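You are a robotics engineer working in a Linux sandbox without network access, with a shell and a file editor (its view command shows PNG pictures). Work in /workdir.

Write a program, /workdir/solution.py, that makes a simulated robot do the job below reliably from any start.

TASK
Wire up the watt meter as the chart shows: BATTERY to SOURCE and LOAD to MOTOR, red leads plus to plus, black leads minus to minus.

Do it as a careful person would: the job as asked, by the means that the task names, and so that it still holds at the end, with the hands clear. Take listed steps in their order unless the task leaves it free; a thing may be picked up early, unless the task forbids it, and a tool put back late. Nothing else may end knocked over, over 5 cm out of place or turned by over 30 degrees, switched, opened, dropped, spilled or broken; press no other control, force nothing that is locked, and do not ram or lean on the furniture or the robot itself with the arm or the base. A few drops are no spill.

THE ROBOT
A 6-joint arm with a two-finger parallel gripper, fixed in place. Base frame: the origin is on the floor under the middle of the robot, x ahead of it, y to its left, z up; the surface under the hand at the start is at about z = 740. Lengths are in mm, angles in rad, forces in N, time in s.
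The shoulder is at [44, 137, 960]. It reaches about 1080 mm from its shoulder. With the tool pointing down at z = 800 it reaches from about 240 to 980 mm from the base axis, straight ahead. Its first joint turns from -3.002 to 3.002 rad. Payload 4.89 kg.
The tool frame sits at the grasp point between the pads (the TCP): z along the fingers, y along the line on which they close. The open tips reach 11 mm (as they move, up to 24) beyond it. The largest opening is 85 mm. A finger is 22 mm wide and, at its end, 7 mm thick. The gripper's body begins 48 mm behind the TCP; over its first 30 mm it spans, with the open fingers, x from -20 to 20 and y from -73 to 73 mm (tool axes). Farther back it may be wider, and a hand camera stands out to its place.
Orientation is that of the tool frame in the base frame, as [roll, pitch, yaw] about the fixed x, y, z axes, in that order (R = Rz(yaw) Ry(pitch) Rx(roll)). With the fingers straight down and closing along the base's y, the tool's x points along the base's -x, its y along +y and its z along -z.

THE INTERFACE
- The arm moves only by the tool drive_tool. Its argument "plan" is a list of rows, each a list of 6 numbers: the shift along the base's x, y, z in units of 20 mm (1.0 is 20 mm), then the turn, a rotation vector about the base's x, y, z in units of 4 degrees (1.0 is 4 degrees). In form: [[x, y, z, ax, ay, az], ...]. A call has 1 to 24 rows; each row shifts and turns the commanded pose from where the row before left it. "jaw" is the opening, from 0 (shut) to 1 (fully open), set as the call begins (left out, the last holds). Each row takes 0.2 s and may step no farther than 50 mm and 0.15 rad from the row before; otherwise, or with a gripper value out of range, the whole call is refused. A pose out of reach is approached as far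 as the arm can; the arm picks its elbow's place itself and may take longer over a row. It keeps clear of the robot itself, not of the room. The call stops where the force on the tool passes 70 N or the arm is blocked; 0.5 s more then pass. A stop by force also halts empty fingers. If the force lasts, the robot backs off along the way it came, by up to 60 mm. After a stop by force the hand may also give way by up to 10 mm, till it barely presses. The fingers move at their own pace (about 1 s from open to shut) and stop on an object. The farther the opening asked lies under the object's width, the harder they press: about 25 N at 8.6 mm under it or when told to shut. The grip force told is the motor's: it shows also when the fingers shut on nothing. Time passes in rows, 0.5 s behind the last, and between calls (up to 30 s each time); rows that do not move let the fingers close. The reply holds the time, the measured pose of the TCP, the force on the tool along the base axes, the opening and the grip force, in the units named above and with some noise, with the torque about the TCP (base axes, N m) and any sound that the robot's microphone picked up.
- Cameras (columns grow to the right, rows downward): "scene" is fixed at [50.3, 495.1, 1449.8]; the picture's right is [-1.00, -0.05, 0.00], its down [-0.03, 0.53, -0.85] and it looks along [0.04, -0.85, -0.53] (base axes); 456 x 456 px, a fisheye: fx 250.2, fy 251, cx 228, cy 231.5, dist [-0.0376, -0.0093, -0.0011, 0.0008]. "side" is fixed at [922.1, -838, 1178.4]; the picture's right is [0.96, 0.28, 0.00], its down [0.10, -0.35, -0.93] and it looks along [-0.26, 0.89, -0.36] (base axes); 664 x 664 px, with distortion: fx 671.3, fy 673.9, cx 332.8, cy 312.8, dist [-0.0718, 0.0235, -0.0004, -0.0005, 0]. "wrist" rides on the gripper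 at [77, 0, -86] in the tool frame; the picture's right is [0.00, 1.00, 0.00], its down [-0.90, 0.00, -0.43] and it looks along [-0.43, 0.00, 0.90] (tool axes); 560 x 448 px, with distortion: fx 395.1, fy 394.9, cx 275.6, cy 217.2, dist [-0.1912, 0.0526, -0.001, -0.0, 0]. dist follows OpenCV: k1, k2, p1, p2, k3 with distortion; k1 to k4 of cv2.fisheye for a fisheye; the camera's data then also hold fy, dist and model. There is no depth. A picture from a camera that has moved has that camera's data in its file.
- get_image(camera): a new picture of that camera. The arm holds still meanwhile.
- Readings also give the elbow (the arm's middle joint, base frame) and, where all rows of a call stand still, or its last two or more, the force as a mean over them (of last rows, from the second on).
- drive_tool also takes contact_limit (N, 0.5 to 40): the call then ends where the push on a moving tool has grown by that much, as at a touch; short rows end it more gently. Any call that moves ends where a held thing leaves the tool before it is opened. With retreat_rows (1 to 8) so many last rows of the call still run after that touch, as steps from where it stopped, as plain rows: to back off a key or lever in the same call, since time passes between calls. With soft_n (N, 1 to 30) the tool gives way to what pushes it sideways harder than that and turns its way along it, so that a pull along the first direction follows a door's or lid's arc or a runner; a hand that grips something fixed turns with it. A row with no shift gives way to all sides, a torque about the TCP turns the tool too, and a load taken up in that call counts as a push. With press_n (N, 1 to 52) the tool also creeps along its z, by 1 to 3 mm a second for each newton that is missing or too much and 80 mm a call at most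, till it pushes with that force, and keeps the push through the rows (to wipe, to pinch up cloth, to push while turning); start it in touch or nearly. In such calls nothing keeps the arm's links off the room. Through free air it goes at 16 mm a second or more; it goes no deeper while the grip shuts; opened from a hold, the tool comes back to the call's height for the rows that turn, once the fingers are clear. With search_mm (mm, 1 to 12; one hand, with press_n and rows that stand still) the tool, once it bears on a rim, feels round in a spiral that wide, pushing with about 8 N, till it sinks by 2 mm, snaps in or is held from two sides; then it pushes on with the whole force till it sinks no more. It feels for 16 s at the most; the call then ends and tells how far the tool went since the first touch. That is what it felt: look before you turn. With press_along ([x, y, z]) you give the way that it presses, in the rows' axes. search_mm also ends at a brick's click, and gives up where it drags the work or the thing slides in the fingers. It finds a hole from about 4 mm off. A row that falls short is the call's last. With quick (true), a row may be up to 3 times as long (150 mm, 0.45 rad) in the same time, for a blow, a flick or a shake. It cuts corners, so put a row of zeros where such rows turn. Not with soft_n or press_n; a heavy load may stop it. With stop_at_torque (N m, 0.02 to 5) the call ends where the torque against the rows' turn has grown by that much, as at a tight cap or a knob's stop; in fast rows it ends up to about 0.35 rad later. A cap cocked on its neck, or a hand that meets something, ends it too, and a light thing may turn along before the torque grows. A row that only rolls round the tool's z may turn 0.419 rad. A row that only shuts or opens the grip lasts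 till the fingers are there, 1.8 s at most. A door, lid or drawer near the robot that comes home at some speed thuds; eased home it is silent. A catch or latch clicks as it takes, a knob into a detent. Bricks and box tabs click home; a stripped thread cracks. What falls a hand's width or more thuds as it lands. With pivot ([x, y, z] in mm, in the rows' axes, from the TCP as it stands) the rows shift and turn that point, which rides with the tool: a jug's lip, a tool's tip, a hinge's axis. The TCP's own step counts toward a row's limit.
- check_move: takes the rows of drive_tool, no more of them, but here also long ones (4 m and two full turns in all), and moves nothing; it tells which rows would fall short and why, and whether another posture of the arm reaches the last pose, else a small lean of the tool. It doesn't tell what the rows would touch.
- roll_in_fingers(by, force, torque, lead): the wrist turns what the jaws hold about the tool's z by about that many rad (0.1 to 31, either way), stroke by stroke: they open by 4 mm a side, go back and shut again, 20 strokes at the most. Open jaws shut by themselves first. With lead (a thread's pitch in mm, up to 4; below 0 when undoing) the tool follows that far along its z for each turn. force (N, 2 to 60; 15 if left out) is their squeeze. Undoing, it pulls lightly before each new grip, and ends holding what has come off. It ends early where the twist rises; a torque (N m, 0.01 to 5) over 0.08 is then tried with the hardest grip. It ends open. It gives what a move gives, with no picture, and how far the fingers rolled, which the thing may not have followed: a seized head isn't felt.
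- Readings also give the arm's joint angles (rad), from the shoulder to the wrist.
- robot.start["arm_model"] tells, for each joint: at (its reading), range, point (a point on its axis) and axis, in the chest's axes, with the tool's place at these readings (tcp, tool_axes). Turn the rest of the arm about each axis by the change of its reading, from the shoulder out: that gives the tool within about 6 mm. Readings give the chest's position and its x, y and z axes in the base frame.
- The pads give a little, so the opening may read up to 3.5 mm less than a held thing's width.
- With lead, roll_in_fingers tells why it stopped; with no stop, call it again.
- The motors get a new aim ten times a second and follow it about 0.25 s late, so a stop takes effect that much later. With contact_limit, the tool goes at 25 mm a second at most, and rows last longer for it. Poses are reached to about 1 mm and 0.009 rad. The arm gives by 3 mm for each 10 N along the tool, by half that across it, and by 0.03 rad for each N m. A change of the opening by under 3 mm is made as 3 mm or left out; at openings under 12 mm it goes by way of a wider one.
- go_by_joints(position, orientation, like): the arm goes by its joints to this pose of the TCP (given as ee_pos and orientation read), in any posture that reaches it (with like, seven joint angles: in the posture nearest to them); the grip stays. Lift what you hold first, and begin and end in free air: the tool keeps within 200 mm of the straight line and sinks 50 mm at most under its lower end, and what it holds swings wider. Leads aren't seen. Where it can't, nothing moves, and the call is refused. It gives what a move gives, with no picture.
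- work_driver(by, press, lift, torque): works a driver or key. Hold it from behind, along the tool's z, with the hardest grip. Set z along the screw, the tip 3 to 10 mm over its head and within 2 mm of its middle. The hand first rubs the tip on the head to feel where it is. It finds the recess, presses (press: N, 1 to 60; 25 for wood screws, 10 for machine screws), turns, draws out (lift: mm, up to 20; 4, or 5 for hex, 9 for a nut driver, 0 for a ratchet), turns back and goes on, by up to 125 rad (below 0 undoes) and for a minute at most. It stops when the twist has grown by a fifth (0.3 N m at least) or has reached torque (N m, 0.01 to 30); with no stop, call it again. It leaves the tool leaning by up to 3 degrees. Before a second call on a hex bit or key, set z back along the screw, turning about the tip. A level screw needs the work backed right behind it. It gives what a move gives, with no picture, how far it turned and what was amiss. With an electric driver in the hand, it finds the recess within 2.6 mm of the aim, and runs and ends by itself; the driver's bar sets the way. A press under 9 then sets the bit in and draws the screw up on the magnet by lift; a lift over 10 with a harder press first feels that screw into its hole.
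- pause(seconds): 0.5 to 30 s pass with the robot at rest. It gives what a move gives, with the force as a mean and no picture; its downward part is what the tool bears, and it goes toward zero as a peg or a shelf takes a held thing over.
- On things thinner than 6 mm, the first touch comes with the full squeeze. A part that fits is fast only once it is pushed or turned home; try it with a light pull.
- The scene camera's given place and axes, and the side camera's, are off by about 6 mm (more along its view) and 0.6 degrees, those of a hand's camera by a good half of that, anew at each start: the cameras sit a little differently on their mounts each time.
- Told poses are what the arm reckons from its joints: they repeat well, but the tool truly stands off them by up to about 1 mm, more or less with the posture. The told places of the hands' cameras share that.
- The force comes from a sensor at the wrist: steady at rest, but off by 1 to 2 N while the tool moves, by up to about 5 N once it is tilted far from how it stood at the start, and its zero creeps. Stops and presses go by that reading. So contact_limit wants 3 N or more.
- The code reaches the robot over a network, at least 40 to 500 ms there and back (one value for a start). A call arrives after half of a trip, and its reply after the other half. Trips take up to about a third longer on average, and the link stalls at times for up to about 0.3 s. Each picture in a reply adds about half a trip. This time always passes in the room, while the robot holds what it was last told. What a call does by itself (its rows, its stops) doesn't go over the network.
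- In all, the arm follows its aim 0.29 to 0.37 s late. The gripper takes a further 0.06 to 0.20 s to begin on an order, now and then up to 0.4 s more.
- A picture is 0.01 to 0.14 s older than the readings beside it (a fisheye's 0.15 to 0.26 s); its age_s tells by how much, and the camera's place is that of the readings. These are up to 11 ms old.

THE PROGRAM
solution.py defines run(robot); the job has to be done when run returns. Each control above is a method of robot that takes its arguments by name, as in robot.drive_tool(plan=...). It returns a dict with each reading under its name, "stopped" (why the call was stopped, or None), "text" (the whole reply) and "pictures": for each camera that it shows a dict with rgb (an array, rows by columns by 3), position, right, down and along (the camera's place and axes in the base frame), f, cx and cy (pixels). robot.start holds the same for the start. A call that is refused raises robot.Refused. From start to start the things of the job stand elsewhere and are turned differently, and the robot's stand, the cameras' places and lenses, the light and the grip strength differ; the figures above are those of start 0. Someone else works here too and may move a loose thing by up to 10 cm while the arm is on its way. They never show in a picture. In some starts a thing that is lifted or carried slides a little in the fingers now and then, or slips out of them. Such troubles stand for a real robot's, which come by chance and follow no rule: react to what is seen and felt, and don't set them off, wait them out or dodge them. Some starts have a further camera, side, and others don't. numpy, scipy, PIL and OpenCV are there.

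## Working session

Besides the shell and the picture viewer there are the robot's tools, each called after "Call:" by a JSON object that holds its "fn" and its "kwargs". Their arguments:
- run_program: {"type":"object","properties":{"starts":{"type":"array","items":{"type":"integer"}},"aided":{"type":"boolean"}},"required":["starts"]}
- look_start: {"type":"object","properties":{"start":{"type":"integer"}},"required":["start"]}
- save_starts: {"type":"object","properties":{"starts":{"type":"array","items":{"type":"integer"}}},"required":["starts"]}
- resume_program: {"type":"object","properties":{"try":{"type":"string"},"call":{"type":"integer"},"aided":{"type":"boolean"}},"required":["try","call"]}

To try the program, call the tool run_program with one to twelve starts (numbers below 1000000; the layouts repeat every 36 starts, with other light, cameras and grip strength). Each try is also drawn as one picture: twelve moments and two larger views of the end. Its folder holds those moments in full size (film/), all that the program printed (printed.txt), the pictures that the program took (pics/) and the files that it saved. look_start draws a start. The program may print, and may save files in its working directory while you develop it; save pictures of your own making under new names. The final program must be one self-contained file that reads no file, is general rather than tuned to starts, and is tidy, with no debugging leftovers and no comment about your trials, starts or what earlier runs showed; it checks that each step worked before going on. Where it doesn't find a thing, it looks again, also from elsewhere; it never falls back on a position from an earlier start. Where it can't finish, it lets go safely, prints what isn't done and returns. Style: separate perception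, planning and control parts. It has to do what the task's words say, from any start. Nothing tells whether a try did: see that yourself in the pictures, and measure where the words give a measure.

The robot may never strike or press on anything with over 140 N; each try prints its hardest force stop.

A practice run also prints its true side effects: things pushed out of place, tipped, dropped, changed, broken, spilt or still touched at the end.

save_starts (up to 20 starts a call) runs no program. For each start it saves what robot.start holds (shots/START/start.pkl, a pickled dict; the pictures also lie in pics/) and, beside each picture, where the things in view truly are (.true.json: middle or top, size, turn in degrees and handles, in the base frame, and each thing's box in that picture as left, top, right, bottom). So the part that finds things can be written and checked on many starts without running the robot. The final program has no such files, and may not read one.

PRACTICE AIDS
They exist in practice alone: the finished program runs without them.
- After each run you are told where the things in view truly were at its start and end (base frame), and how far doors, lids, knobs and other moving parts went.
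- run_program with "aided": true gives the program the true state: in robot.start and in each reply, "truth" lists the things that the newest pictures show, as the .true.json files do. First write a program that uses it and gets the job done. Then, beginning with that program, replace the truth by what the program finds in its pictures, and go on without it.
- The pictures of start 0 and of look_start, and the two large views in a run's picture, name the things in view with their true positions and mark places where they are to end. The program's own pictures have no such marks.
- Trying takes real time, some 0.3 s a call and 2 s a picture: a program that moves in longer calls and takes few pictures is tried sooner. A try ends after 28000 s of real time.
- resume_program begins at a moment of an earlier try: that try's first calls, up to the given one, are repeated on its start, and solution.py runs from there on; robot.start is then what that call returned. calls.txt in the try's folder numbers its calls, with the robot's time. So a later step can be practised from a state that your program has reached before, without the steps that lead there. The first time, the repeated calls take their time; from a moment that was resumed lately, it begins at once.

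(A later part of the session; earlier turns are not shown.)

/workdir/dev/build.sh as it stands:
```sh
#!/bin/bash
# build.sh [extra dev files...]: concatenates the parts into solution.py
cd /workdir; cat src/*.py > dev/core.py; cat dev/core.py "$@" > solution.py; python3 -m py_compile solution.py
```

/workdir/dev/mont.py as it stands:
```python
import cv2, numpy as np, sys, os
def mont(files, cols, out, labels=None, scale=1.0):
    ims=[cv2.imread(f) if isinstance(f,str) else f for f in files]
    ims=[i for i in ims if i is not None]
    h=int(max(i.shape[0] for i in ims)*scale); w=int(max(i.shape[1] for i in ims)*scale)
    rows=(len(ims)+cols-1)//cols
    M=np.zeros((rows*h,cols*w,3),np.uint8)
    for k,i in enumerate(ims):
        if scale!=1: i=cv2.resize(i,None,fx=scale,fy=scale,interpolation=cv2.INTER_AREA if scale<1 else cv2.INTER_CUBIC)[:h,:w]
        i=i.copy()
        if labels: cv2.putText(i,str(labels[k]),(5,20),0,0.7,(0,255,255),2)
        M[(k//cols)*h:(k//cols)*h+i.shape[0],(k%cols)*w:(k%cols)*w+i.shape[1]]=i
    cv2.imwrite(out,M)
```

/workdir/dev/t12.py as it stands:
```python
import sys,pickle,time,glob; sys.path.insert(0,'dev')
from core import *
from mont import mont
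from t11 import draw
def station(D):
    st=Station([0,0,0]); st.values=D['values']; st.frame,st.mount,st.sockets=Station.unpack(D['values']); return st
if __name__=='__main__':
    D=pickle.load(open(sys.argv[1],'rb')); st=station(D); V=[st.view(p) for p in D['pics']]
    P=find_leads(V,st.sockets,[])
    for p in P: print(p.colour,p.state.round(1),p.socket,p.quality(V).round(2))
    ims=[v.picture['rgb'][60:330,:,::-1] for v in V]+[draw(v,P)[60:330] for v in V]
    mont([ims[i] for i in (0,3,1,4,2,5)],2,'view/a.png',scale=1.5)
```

Call:
{"fn": "resume_program", "kwargs": {"try": "029_start2039", "call": 232, "aided": true}}

```text
start 2039: the program ran to its end; ended at 712 s after 95 calls; force stops 0; side effects: none; picture: runs/030_start2039/film.png
truly, at the start (base frame, mm): red test lead middle [555.0, 9.0, 743.0]; red banana plug middle [574.0, 92.0, 746.0], turned -35.0 degrees; red banana plug middle [625.0, 57.0, 746.0], turned -35.0 degrees; black test lead middle [643.0, -31.0, 744.0]; black banana plug middle [680.0, 49.0, 746.0], turned -47.0 degrees; black banana plug middle [722.0, -1.0, 746.0], turned -45.0 degrees; red test lead middle [690.0, -75.0, 745.0]; red banana plug middle [760.0, -27.0, 746.0], turned -78.0 degrees; red banana plug middle [776.0, -87.0, 746.0], turned -78.0 degrees; black test lead middle [802.0, -218.0, 743.0]; black banana plug middle [857.0, -151.0, 746.0], turned -60.0 degrees; black banana plug middle [888.0, -205.0, 746.0], turned -60.0 degrees; leaflet middle [551.0, 494.0, 873.0], turned -45.0 degrees; copper stator middle [506.0, 258.0, 751.0], turned -45.0 degrees; large motor bell middle [417.0, 177.0, 756.0], turned -45.0 degrees; brass nut middle [332.0, 219.0, 747.0], turned -45.0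 degrees
truly, at the end (base frame, mm): red test lead middle [653.0, 38.0, 768.0]; red banana plug middle [656.0, 138.0, 778.0], turned -45.0 degrees; red banana plug middle [749.0, 45.0, 778.0], turned -46.0 degrees; black test lead middle [666.0, 28.0, 754.0]; black banana plug middle [683.0, 112.0, 778.0], turned -45.0 degrees; black banana plug middle [696.0, 66.0, 746.0], turned 39.0 degrees; red test lead middle [803.0, -110.0, 769.0]; red banana plug middle [810.0, -16.0, 778.0], turned -45.0 degrees; red banana plug middle [904.0, -109.0, 778.0], turned -45.0 degrees; black test lead middle [831.0, -140.0, 766.0]; black banana plug middle [837.0, -42.0, 778.0], turned -45.0 degrees; black banana plug middle [931.0, -136.0, 778.0], turned -45.0 degrees; wiring chart middle [922.0, 130.0, 873.0], turned -45.0 degrees; wing rib middle [881.0, -334.0, 758.0], turned -45.0 degrees; wing rib middle [909.0, -353.0, 758.0], turned -45.0 degrees; rib holder middle [909.0, -378.0, 746.0], turned -45.0 degrees
open [('BATTERY -', 'SOURCE -')]
```

```bash
cd /workdir && grep -v "^   c" runs/030_start2039/log.txt | cut -c1-200; grep "^   c" runs/030_start2039/log.txt | head -24 | cut -c1-170; python3 dev/t17.py -230 100 $(ls runs/030_start2039/s[0-9]*.pkl | head -6) >/dev/null
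```

```text
SURVEY 1 call 6 cpu 1.8 8 plugs; seated [('B+', 16.0, 0.58), ('S+', 16.0, 0.64), ('L+', 16.3, 0.53), ('M+', 16.3, 0.67), ('B-', 16.3, 0.63), ('L-', 16.3, 0.69), ('M-', 16.2, 0.66)] unpaired 0
   plan cpu 0.2 39
STEP b[ 12.8 -40.8  44.5  21.2  21.9] -> DRAG [-34.4 -42.9  -0. ] (90, 20, 0.0, 0.0) cost 8.4 room 2.9 covered False call 7
## dragging a black plug clear: done
SURVEY 2 call 22 cpu 1.8 8 plugs; seated [('B+', 16.0, 0.59), ('S+', 16.0, 0.64), ('L+', 15.8, 0.64), ('M+', 15.8, 0.67), ('B-', 16.3, 0.62), ('L-', 16.5, 0.7), ('M-', 16.5, 0.67)] unpaired 0
   plan cpu 0.2 10
STEP b[-110.8  -31.3   10.5   75.2  -18.1] -> DRAG [  9.2 -33.8  -0. ] (90, 20, 0.0, 0.0) cost 84.4 room -10.7 covered False call 23
## dragging a black plug clear: stopped in row 4: the force on the tool changed by as much as was asked; the commanded pose now lies on the row's line, as far along as the tool got
SURVEY 3 call 38 cpu 1.8 8 plugs; seated [('B+', 15.5, 0.58), ('S+', 15.5, 0.64), ('L+', 15.8, 0.65), ('M+', 16.0, 0.68), ('B-', 16.3, 0.62), ('L-', 16.3, 0.7), ('M-', 16.2, 0.66)] unpaired 0
   plan cpu 0.2 11
STEP b[-109.2  -33.9    6.2   82.8   -3.8] -> DRAG [ 43.8 -33.3  -0. ] (75, 20, 0.0, 0.0) cost 71.7 room -4.7 covered False call 39
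## dragging a black plug clear: something lies under the fingers
SURVEY 4 call 52 cpu 1.9 8 plugs; seated [('B+', 16.3, 0.59), ('S+', 15.7, 0.64), ('L+', 16.0, 0.63), ('M+', 16.0, 0.68), ('B-', 16.3, 0.62), ('L-', 16.8, 0.69), ('M-', 16.7, 0.66)] unpaired 0
   plan cpu 0.2 8
STEP b[-109.   -33.9    6.5   82.8   -3.8] -> DRAG [ 13.5 -32.3  -0. ] (75, 20, 0.0, 0.0) cost 83.7 room -4.6 covered False call 53
## dragging a black plug clear: stopped in row 7: the force on the tool changed by as much as was asked; the commanded pose now lies on the row's line, as far along as the tool got
SURVEY 5 call 64 cpu 1.7 8 plugs; seated [('B+', 16.3, 0.59), ('S+', 15.2, 0.63), ('L+', 16.3, 0.65), ('M+', 16.3, 0.67), ('B-', 16.5, 0.64), ('L-', 16.5, 0.69), ('M-', 16.5, 0.65)] unpaired 0
   plan cpu 0.2 0
SURVEY 6 call 70 cpu 2.1 8 plugs; seated [('B+', 16.0, 0.59), ('S+', 15.5, 0.64), ('L+', 16.3, 0.64), ('M+', 16.3, 0.7), ('B-', 16.5, 0.63), ('L-', 16.5, 0.67), ('M-', 16.0, 0.64)] unpaired 0
   plan cpu 0.2 3
STEP b[-109.   -33.9    6.2   82.8   -3.8] -> DRAG [ 43.8 -33.3  -0. ] (75, 20, 0.0, 0.0) cost 97.0 room -4.7 covered False call 71
## dragging a black plug clear: stopped in row 8: the force on the tool changed by as much as was asked; the commanded pose now lies on the row's line, as far along as the tool got
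SURVEY 7 call 82 cpu 1.9 8 plugs; seated [('B+', 15.5, 0.57), ('S+', 15.5, 0.65), ('L+', 15.8, 0.64), ('M+', 16.0, 0.67), ('B-', 16.5, 0.63), ('L-', 16.5, 0.7), ('M-', 16.2, 0.66)] unpaired 0
   plan cpu 0.2 0
SURVEY 8 call 88 cpu 2.3 8 plugs; seated [('B+', 16.3, 0.59), ('S+', 15.7, 0.63), ('L+', 15.8, 0.63), ('M+', 15.8, 0.69), ('B-', 16.3, 0.62), ('L-', 16.3, 0.67), ('M-', 16.2, 0.63)] unpaired 0
   plan cpu 0.2 0
SURVEY 9 call 94 cpu 2.0 8 plugs; seated [('B+', 16.0, 0.59), ('S+', 15.7, 0.64), ('L+', 16.3, 0.65), ('M+', 16.0, 0.67), ('B-', 16.3, 0.62), ('L-', 16.5, 0.7), ('M-', 16.7, 0.67)] unpaired 0
   plan cpu 0.2 0
   c8 t 525.5 [ -6.7 -80.5  90. ] F [ 0.1 -0.7  0.4] w 20.7 0.0 {'jaw': 0.23529411764705882}  
   c9 t 527.2 [ -4.  -79.4  81. ] F [ 1.3 -0.3  0.8] w 20.7 0.1   
   c10 t 530.5 [  3.  -79.8  36. ] F [ 0.1 -0.2  0.3] w 20.7 0.0 {'contact_limit': 5}  
   c11 t 533.8 [  5.2 -78.8  26. ] F [-0.3  0.1  3.4] w 20.7 0.7 {'contact_limit': 3}  
   c12 t 535.6 [  5.3 -78.8  26. ] F [1.5 0.2 3.2] w 1.7 42.6 {'jaw': 0.0}  
   c13 t 539.5 [ -30.1 -122.4   27. ] F [ 0.8 -0.   0.4] w 1.7 41.6 {'contact_limit': 5}  
   c14 t 541.3 [ -30.1 -122.4   27.1] F [1.1 0.1 0.6] w 21.6 0.1 {'jaw': 0.25882352941176473}  
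   c24 t 565.6 [-65.3 -74.4  96.4] F [ 0.4 -1.3 -0.2] w 20.4 0.1 {'jaw': 0.23529411764705882}  
   c25 t 567.2 [-65.5 -72.4  85.7] F [-0.  -0.8  0.3] w 20.4 0.0   
   c26 t 570.4 [-66.5 -65.2  41.7] F [ 0.8 -0.6 -0.2] w 20.4 0.1 {'contact_limit': 5}  
   c27 t 573.7 [-67.1 -62.4  29.8] F [ 1.  -0.6 -0.6] w 20.4 0.1 {'contact_limit': 3}  
   c28 t 575.8 [-66.9 -62.2  29.8] F [ 2.5  0.6 -0.5] w 2.5 41.6 {'jaw': 0.0}  
   c29 t 577.6 [-66.3 -63.6  31.4] F [ 0.8  2.5 -0.4] w 2.5 42.1 {'contact_limit': 5} stopped in row 4: F changed by as much as was asked; the commanded pose now lies on 
   c30 t 579.5 [-66.7 -64.5  31.2] F [-0.  -0.3 -0.4] w 22.4 0.1 {'jaw': 0.25882352941176473}  
   c40 t 601.8 [-62.4 -58.4  89.8] F [ 0.4 -0.1  0.1] w 20.4 0.1 {'jaw': 0.23529411764705882}  
   c41 t 603.4 [-63.  -56.9  79.7] F [ 0.4 -0.2 -0.3] w 20.4 0.0   
   c42 t 606.6 [-65.8 -50.7  36.7] F [ 1.6 -1.9  1.7] w 20.4 0.7 {'contact_limit': 5}  
   c43 t 608.7 [-66.  -50.   32.7] F [ 1.2  0.1 -0.4] w 20.4 0.2 {'contact_limit': 3} stopped in row 5: F changed by as much as was asked; the commanded pose now lies on 
   c44 t 610.3 [-66.  -50.3  33.1] F [ 0.2 -2.2 -0.5] w 24.1 0.0 {'jaw': 0.28705882352941176}  
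   c54 t 632.7 [-62.1 -58.1  90.1] F [ 0.3 -1.1 -0.4] w 19.9 0.0 {'jaw': 0.23529411764705882}  
   c55 t 634.3 [-62.  -56.6  79.8] F [ 0.3 -0.   0.2] w 19.9 0.0   
   c56 t 636.8 [-63.4 -53.1  57.7] F [ 1.  -0.8  2. ] w 19.9 0.5 {'contact_limit': 5} stopped in row 7: F changed by as much as was asked; the commanded pose now lies on 
   c57 t 638.9 [-64.2 -52.7  58. ] F [ 0.5 -0.8  0.8] w 24.1 0.4 {'jaw': 0.28117647058823525}  
   c72 t 669.4 [-62.2 -59.2  88.9] F [ 0.8  0.2 -0.2] w 19.9 0.1 {'jaw': 0.23529411764705882}  
```

View /workdir/view/a.png

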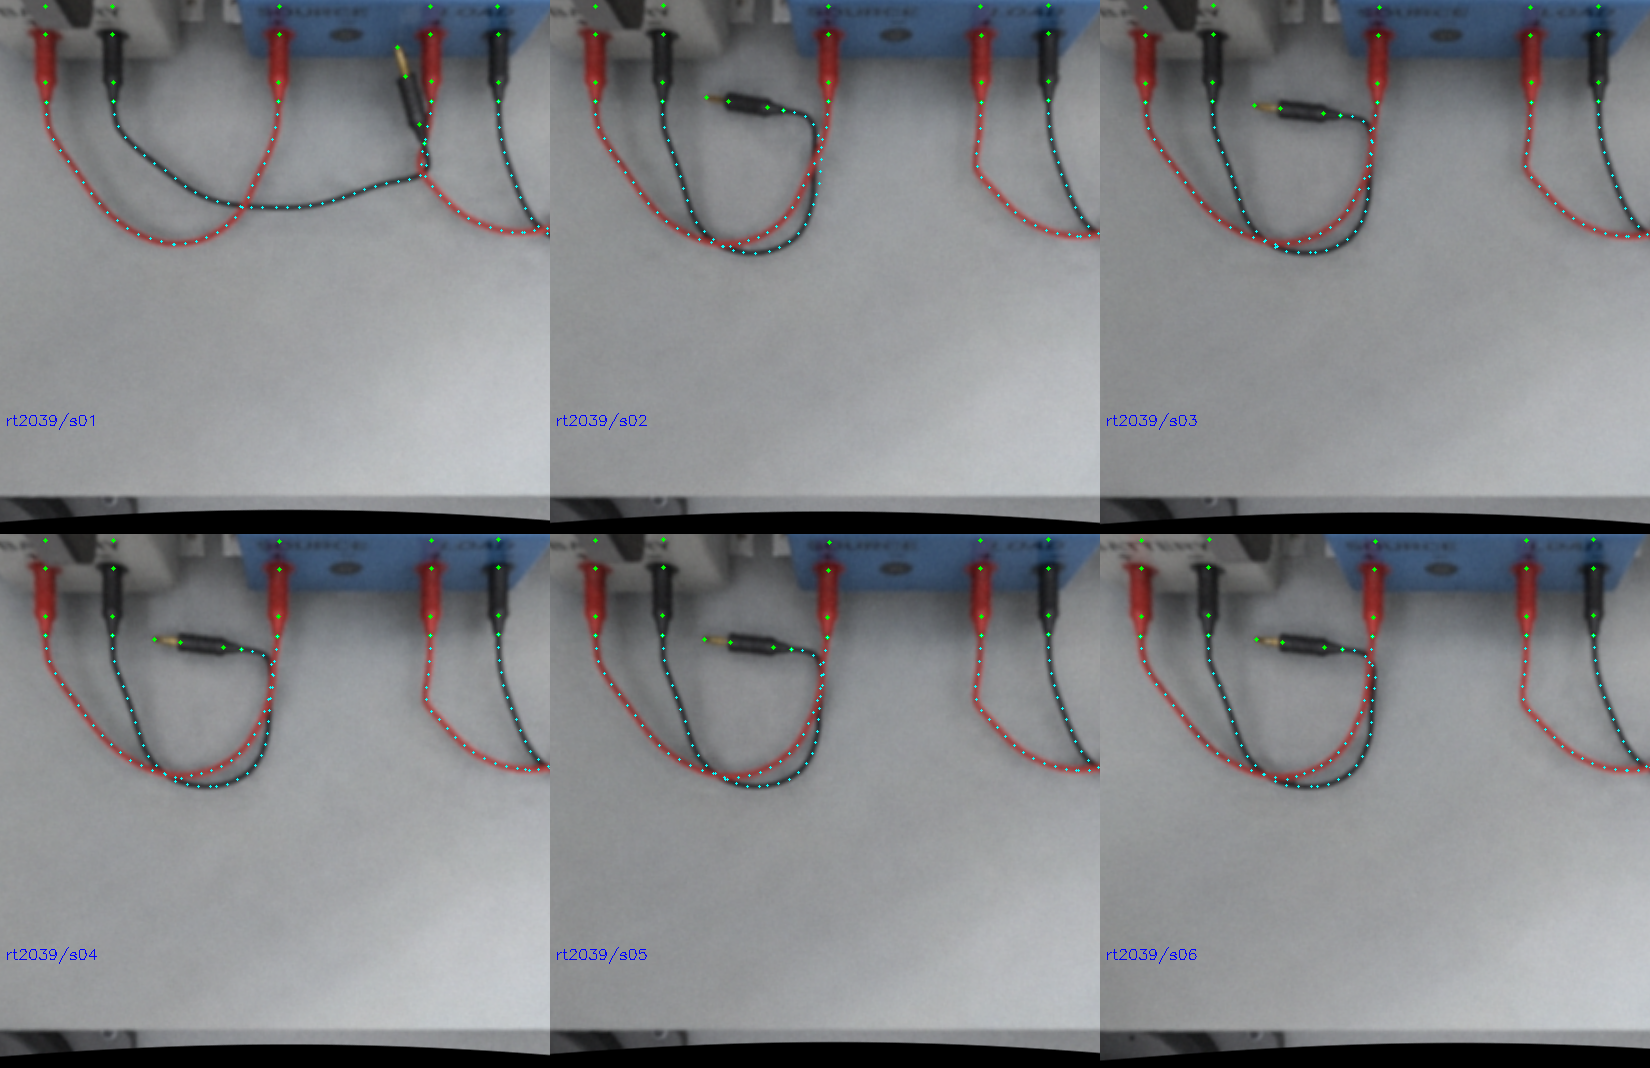

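```bash
cd /workdir && cat > dev/order.py <<'E'

ORDERS=[["SOURCE -","LOAD +"],["LOAD +","SOURCE -"],["SOURCE -","BATTERY -","LOAD +"],["LOAD +","MOTOR +","SOURCE -"]]
_oc=order_cost
def order_cost(plug,socket,plugs):
    order=ORDERS[int(JOB[0].robot.start["pictures"]["wrist"]["rgb"].sum())%len(ORDERS)]
    taken={p.socket for p in plugs}; todo=[s for s in order if s not in taken]
    if todo: return -8 if socket==todo[0] else 60
    return _oc(plug,socket,plugs)
E
dev/build.sh dev/hook.py dev/order.py
```

```text
(no output)
```

Call:
{"fn": "run_program", "kwargs": {"starts": [95,131,167,203,239,275,311,347], "aided": true}}

```text
start 95: the program ran to its end; ended at 541 s after 310 calls; force stops 0; side effects: none; picture: runs/031_start95/film.png
truly, at the start (base frame, mm): red test lead middle [555.0, 9.0, 743.0]; red banana plug middle [574.0, 92.0, 746.0], turned -35.0 degrees; red banana plug middle [625.0, 57.0, 746.0], turned -35.0 degrees; black test lead middle [643.0, -31.0, 744.0]; black banana plug middle [680.0, 49.0, 746.0], turned -47.0 degrees; black banana plug middle [722.0, -1.0, 746.0], turned -45.0 degrees; red test lead middle [690.0, -75.0, 745.0]; red banana plug middle [760.0, -27.0, 746.0], turned -78.0 degrees; red banana plug middle [776.0, -87.0, 746.0], turned -78.0 degrees; black test lead middle [802.0, -218.0, 743.0]; black banana plug middle [857.0, -151.0, 746.0], turned -60.0 degrees; black banana plug middle [888.0, -204.0, 746.0], turned -60.0 degrees; large motor bell middle [417.0, 177.0, 756.0], turned -45.0 degrees
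truly, at the end (base frame, mm): red test lead middle [653.0, 39.0, 768.0]; red banana plug middle [656.0, 139.0, 778.0], turned -45.0 degrees; red banana plug middle [750.0, 45.0, 778.0], turned -45.0 degrees; black test lead middle [679.0, 12.0, 766.0]; black banana plug middle [683.0, 112.0, 778.0], turned -45.0 degrees; black banana plug middle [776.0, 18.0, 778.0], turned -45.0 degrees; red test lead middle [804.0, -112.0, 765.0]; red banana plug middle [810.0, -16.0, 778.0], turned -45.0 degrees; red banana plug middle [904.0, -109.0, 778.0], turned -45.0 degrees; black test lead middle [830.0, -140.0, 767.0]; black banana plug middle [837.0, -42.0, 778.0], turned -45.0 degrees; black banana plug middle [931.0, -136.0, 778.0], turned -45.0 degrees; large motor bell middle [417.0, 177.0, 756.0], turned -45.0 degrees; copper stator middle [506.0, 258.0, 751.0], turned -45.0 degrees; wiring chart middle [922.0, 130.0, 873.0], turned -45.0 degrees; brass nut middle [332.0, 219.0, 747.0], turned -45.0 degrees
All four leads are plugged in as the chart shows.

start 131: the program ran to its end; ended at 579 s after 311 calls; force stops 0; side effects: none; picture: runs/031_start131/film.png
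truly, at the start (base frame, mm): red test lead middle [555.0, 9.0, 743.0]; red banana plug middle [574.0, 92.0, 746.0], turned -35.0 degrees; red banana plug middle [625.0, 57.0, 746.0], turned -35.0 degrees; black test lead middle [643.0, -31.0, 744.0]; black banana plug middle [680.0, 49.0, 746.0], turned -47.0 degrees; black banana plug middle [722.0, -1.0, 746.0], turned -45.0 degrees; red test lead middle [690.0, -75.0, 745.0]; red banana plug middle [760.0, -27.0, 746.0], turned -78.0 degrees; red banana plug middle [776.0, -87.0, 746.0], turned -78.0 degrees; black test lead middle [802.0, -218.0, 743.0]; black banana plug middle [857.0, -151.0, 746.0], turned -60.0 degrees; black banana plug middle [888.0, -205.0, 746.0], turned -60.0 degrees; large motor bell middle [417.0, 177.0, 756.0], turned -45.0 degrees
truly, at the end (base frame, mm): red test lead middle [652.0, 39.0, 767.0]; red banana plug middle [656.0, 138.0, 778.0], turned -45.0 degrees; red banana plug middle [750.0, 45.0, 778.0], turned -45.0 degrees; black test lead middle [679.0, 12.0, 765.0]; black banana plug middle [683.0, 112.0, 778.0], turned -45.0 degrees; black banana plug middle [776.0, 18.0, 778.0], turned -46.0 degrees; red test lead middle [805.0, -112.0, 765.0]; red banana plug middle [810.0, -16.0, 778.0], turned -45.0 degrees; red banana plug middle [904.0, -109.0, 778.0], turned -45.0 degrees; black test lead middle [830.0, -140.0, 767.0]; black banana plug middle [837.0, -42.0, 778.0], turned -45.0 degrees; black banana plug middle [931.0, -136.0, 778.0], turned -45.0 degrees; large motor bell middle [417.0, 177.0, 756.0], turned -45.0 degrees; copper stator middle [506.0, 258.0, 751.0], turned -45.0 degrees; wiring chart middle [922.0, 130.0, 873.0], turned -45.0 degrees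; brass nut middle [332.0, 219.0, 747.0], turned -45.0 degrees
All four leads are plugged in as the chart shows.

start 167: the program ran to its end; ended at 589 s after 292 calls; force stops 0; side effects: none; picture: runs/031_start167/film.png
truly, at the start (base frame, mm): red test lead middle [555.0, 9.0, 743.0]; red banana plug middle [574.0, 92.0, 746.0], turned -35.0 degrees; red banana plug middle [625.0, 57.0, 746.0], turned -35.0 degrees; black test lead middle [643.0, -31.0, 744.0]; black banana plug middle [680.0, 49.0, 746.0], turned -47.0 degrees; black banana plug middle [722.0, -1.0, 746.0], turned -45.0 degrees; red test lead middle [690.0, -75.0, 745.0]; red banana plug middle [760.0, -27.0, 746.0], turned -78.0 degrees; red banana plug middle [776.0, -87.0, 746.0], turned -78.0 degrees; black test lead middle [802.0, -218.0, 743.0]; black banana plug middle [857.0, -151.0, 746.0], turned -60.0 degrees; black banana plug middle [888.0, -205.0, 746.0], turned -60.0 degrees; large motor bell middle [417.0, 177.0, 756.0], turned -45.0 degrees
truly, at the end (base frame, mm): red test lead middle [652.0, 39.0, 768.0]; red banana plug middle [656.0, 139.0, 778.0], turned -45.0 degrees; red banana plug middle [750.0, 45.0, 778.0], turned -45.0 degrees; black test lead middle [710.0, 8.0, 769.0]; black banana plug middle [683.0, 112.0, 778.0], turned -45.0 degrees; black banana plug middle [776.0, 18.0, 778.0], turned -45.0 degrees; red test lead middle [799.0, -90.0, 771.0]; red banana plug middle [810.0, -15.0, 778.0], turned -46.0 degrees; red banana plug middle [904.0, -109.0, 778.0], turned -46.0 degrees; black test lead middle [830.0, -140.0, 769.0]; black banana plug middle [837.0, -42.0, 778.0], turned -45.0 degrees; black banana plug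 middle [931.0, -136.0, 778.0], turned -45.0 degrees; large motor bell middle [417.0, 177.0, 756.0], turned -45.0 degrees; copper stator middle [506.0, 258.0, 751.0], turned -45.0 degrees; wiring chart middle [922.0, 130.0, 873.0], turned -45.0 degrees; brass nut middle [332.0, 219.0, 747.0], turned -45.0 degrees
All four leads are plugged in as the chart shows.

start 203: the program ran to its end; ended at 612 s after 315 calls; force stops 0; side effects: none; picture: runs/031_start203/film.png
truly, at the start (base frame, mm): red test lead middle [555.0, 9.0, 743.0]; red banana plug middle [574.0, 92.0, 746.0], turned -35.0 degrees; red banana plug middle [625.0, 57.0, 746.0], turned -35.0 degrees; black test lead middle [643.0, -31.0, 744.0]; black banana plug middle [680.0, 49.0, 746.0], turned -47.0 degrees; black banana plug middle [722.0, -1.0, 746.0], turned -45.0 degrees; red test lead middle [690.0, -75.0, 745.0]; red banana plug middle [760.0, -27.0, 746.0], turned -78.0 degrees; red banana plug middle [776.0, -87.0, 746.0], turned -78.0 degrees; black test lead middle [802.0, -218.0, 743.0]; black banana plug middle [857.0, -151.0, 746.0], turned -60.0 degrees; black banana plug middle [888.0, -204.0, 746.0], turned -60.0 degrees; copper stator middle [506.0, 258.0, 751.0], turned -45.0 degrees; leaflet middle [551.0, 494.0, 873.0], turned -45.0 degrees; large motor bell middle [417.0, 177.0, 756.0], turned -45.0 degrees; brass nut middle [332.0, 219.0, 747.0], turned -45.0 degrees
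truly, at the end (base frame, mm): red test lead middle [652.0, 39.0, 767.0]; red banana plug middle [656.0, 138.0, 778.0], turned -45.0 degrees; red banana plug middle [749.0, 45.0, 778.0], turned -45.0 degrees; black test lead middle [679.0, 12.0, 766.0]; black banana plug middle [683.0, 112.0, 778.0], turned -45.0 degrees; black banana plug middle [776.0, 18.0, 778.0], turned -45.0 degrees; red test lead middle [805.0, -112.0, 765.0]; red banana plug middle [810.0, -16.0, 778.0], turned -45.0 degrees; red banana plug middle [904.0, -109.0, 778.0], turned -45.0 degrees; black test lead middle [831.0, -140.0, 767.0]; black banana plug middle [837.0, -42.0, 778.0], turned -45.0 degrees; black banana plug middle [931.0, -136.0, 778.0], turned -45.0 degrees; large motor bell middle [417.0, 177.0, 756.0], turned -45.0 degrees; copper stator middle [506.0, 258.0, 751.0], turned -45.0 degrees; wiring chart middle [922.0, 130.0, 873.0], turned -45.0 degrees; brass nut middle [332.0, 219.0, 747.0], turned -45.0 degrees
All four leads are plugged in as the chart shows.

start 239: the program ran to its end; ended at 512 s after 304 calls; force stops 0; side effects: none; picture: runs/031_start239/film.png
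truly, at the start (base frame, mm): red test lead middle [555.0, 9.0, 743.0]; red banana plug middle [574.0, 92.0, 746.0], turned -35.0 degrees; red banana plug middle [625.0, 57.0, 746.0], turned -35.0 degrees; black test lead middle [643.0, -31.0, 744.0]; black banana plug middle [680.0, 49.0, 746.0], turned -47.0 degrees; black banana plug middle [722.0, -1.0, 746.0], turned -45.0 degrees; red test lead middle [690.0, -75.0, 745.0]; red banana plug middle [760.0, -27.0, 746.0], turned -78.0 degrees; red banana plug middle [776.0, -87.0, 746.0], turned -78.0 degrees; black test lead middle [802.0, -218.0, 743.0]; black banana plug middle [857.0, -151.0, 746.0], turned -60.0 degrees; black banana plug middle [888.0, -204.0, 746.0], turned -60.0 degrees; large motor bell middle [417.0, 177.0, 756.0], turned -45.0 degrees; copper stator middle [506.0, 258.0, 751.0], turned -45.0 degrees; brass nut middle [332.0, 219.0, 747.0], turned -45.0 degrees; wiring chart middle [922.0, 130.0, 873.0], turned -45.0 degrees
truly, at the end (base frame, mm): red test lead middle [652.0, 39.0, 768.0]; red banana plug middle [656.0, 139.0, 778.0], turned -45.0 degrees; red banana plug middle [750.0, 45.0, 778.0], turned -45.0 degrees; black test lead middle [710.0, 8.0, 769.0]; black banana plug middle [683.0, 112.0, 778.0], turned -45.0 degrees; black banana plug middle [776.0, 18.0, 778.0], turned -45.0 degrees; red test lead middle [799.0, -90.0, 771.0]; red banana plug middle [810.0, -16.0, 778.0], turned -46.0 degrees; red banana plug middle [904.0, -109.0, 778.0], turned -45.0 degrees; black test lead middle [830.0, -140.0, 769.0]; black banana plug middle [837.0, -42.0, 778.0], turned -45.0 degrees; black banana plug middle [931.0, -136.0, 778.0], turned -45.0 degrees; large motor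 bell middle [417.0, 177.0, 756.0], turned -45.0 degrees; copper stator middle [506.0, 258.0, 751.0], turned -45.0 degrees; wiring chart middle [922.0, 130.0, 873.0], turned -45.0 degrees; brass nut middle [332.0, 219.0, 747.0], turned -45.0 degrees
All four leads are plugged in as the chart shows.

start 275: the program ran to its end; ended at 541 s after 293 calls; force stops 0; side effects: none; picture: runs/031_start275/film.png
truly, at the start (base frame, mm): red test lead middle [555.0, 9.0, 743.0]; red banana plug middle [574.0, 92.0, 746.0], turned -35.0 degrees; red banana plug middle [625.0, 57.0, 746.0], turned -35.0 degrees; black test lead middle [643.0, -31.0, 744.0]; black banana plug middle [680.0, 49.0, 746.0], turned -47.0 degrees; black banana plug middle [722.0, -1.0, 746.0], turned -45.0 degrees; red test lead middle [690.0, -75.0, 745.0]; red banana plug middle [760.0, -27.0, 746.0], turned -78.0 degrees; red banana plug middle [776.0, -87.0, 746.0], turned -78.0 degrees; black test lead middle [802.0, -218.0, 743.0]; black banana plug middle [857.0, -151.0, 746.0], turned -60.0 degrees; black banana plug middle [888.0, -205.0, 746.0], turned -60.0 degrees
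truly, at the end (base frame, mm): red test lead middle [652.0, 39.0, 768.0]; red banana plug middle [656.0, 139.0, 778.0], turned -45.0 degrees; red banana plug middle [750.0, 45.0, 778.0], turned -45.0 degrees; black test lead middle [710.0, 8.0, 769.0]; black banana plug middle [683.0, 112.0, 778.0], turned -45.0 degrees; black banana plug middle [776.0, 18.0, 778.0], turned -45.0 degrees; red test lead middle [799.0, -90.0, 770.0]; red banana plug middle [810.0, -15.0, 778.0], turned -46.0 degrees; red banana plug middle [903.0, -109.0, 778.0], turned -46.0 degrees; black test lead middle [830.0, -140.0, 769.0]; black banana plug middle [837.0, -42.0, 778.0], turned -45.0 degrees; black banana plug middle [931.0, -136.0, 778.0], turned -45.0 degrees; large motor bell middle [417.0, 177.0, 756.0], turned -45.0 degrees; copper stator middle [506.0, 258.0, 751.0], turned -45.0 degrees; wiring chart middle [922.0, 130.0, 873.0], turned -45.0 degrees; brass nut middle [332.0, 219.0, 747.0], turned -45.0 degrees
All four leads are plugged in as the chart shows.

start 311: the program ran to its end; ended at 662 s after 344 calls; force stops 0; side effects: none; picture: runs/031_start311/film.png
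truly, at the start (base frame, mm): red test lead middle [555.0, 9.0, 743.0]; red banana plug middle [574.0, 92.0, 746.0], turned -35.0 degrees; red banana plug middle [625.0, 57.0, 746.0], turned -35.0 degrees; black test lead middle [643.0, -31.0, 744.0]; black banana plug middle [680.0, 49.0, 746.0], turned -47.0 degrees; black banana plug middle [722.0, -1.0, 746.0], turned -45.0 degrees; red test lead middle [690.0, -75.0, 745.0]; red banana plug middle [760.0, -27.0, 746.0], turned -78.0 degrees; red banana plug middle [776.0, -87.0, 746.0], turned -78.0 degrees; black test lead middle [802.0, -218.0, 743.0]; black banana plug middle [857.0, -151.0, 746.0], turned -60.0 degrees; black banana plug middle [888.0, -205.0, 746.0], turned -60.0 degrees; large motor bell middle [417.0, 177.0, 756.0], turned -45.0 degrees; copper stator middle [506.0, 258.0, 751.0], turned -45.0 degrees; brass nut middle [332.0, 219.0, 747.0], turned -45.0 degrees; burnt stator middle [269.0, 297.0, 751.0], turned -45.0 degrees
truly, at the end (base frame, mm): red test lead middle [652.0, 39.0, 768.0]; red banana plug middle [656.0, 138.0, 778.0], turned -45.0 degrees; red banana plug middle [749.0, 45.0, 778.0], turned -45.0 degrees; black test lead middle [679.0, 13.0, 765.0]; black banana plug middle [683.0, 112.0, 778.0], turned -45.0 degrees; black banana plug middle [776.0, 19.0, 778.0], turned -46.0 degrees; red test lead middle [809.0, -116.0, 770.0]; red banana plug middle [810.0, -16.0, 778.0], turned -45.0 degrees; red banana plug middle [904.0, -109.0, 778.0], turned -45.0 degrees; black test lead middle [830.0, -140.0, 766.0]; black banana plug middle [837.0, -43.0, 778.0], turned -44.0 degrees; black banana plug middle [931.0, -136.0, 778.0], turned -45.0 degrees; large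 motor bell middle [417.0, 177.0, 756.0], turned -45.0 degrees; copper stator middle [506.0, 258.0, 751.0], turned -45.0 degrees; wiring chart middle [922.0, 130.0, 873.0], turned -45.0 degrees; brass nut middle [332.0, 219.0, 747.0], turned -45.0 degrees
All four leads are plugged in as the chart shows.

start 347: the program ran to its end; ended at 511 s after 304 calls; force stops 0; side effects: none; picture: runs/031_start347/film.png
truly, at the start (base frame, mm): red test lead middle [555.0, 9.0, 743.0]; red banana plug middle [574.0, 92.0, 746.0], turned -35.0 degrees; red banana plug middle [625.0, 57.0, 746.0], turned -35.0 degrees; black test lead middle [643.0, -31.0, 744.0]; black banana plug middle [680.0, 49.0, 746.0], turned -47.0 degrees; black banana plug middle [722.0, -1.0, 746.0], turned -45.0 degrees; red test lead middle [690.0, -75.0, 745.0]; red banana plug middle [760.0, -27.0, 746.0], turned -78.0 degrees; red banana plug middle [776.0, -87.0, 746.0], turned -78.0 degrees; black test lead middle [802.0, -218.0, 743.0]; black banana plug middle [857.0, -151.0, 746.0], turned -60.0 degrees; black banana plug middle [888.0, -205.0, 746.0], turned -60.0 degrees; large motor bell middle [417.0, 177.0, 756.0], turned -45.0 degrees
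truly, at the end (base frame, mm): red test lead middle [652.0, 39.0, 767.0]; red banana plug middle [656.0, 139.0, 778.0], turned -45.0 degrees; red banana plug middle [750.0, 45.0, 778.0], turned -45.0 degrees; black test lead middle [711.0, 8.0, 768.0]; black banana plug middle [683.0, 112.0, 778.0], turned -45.0 degrees; black banana plug middle [776.0, 18.0, 778.0], turned -45.0 degrees; red test lead middle [799.0, -90.0, 770.0]; red banana plug middle [810.0, -15.0, 778.0], turned -46.0 degrees; red banana plug middle [903.0, -109.0, 778.0], turned -46.0 degrees; black test lead middle [830.0, -140.0, 768.0]; black banana plug middle [837.0, -42.0, 778.0], turned -45.0 degrees; black banana plug middle [931.0, -136.0, 778.0], turned -45.0 degrees; large motor bell middle [417.0, 177.0, 756.0], turned -45.0 degrees; copper stator middle [506.0, 258.0, 751.0], turned -45.0 degrees; wiring chart middle [922.0, 130.0, 873.0], turned -45.0 degrees; brass nut middle [332.0, 219.0, 747.0], turned -45.0 degrees
All four leads are plugged in as the chart shows.
```

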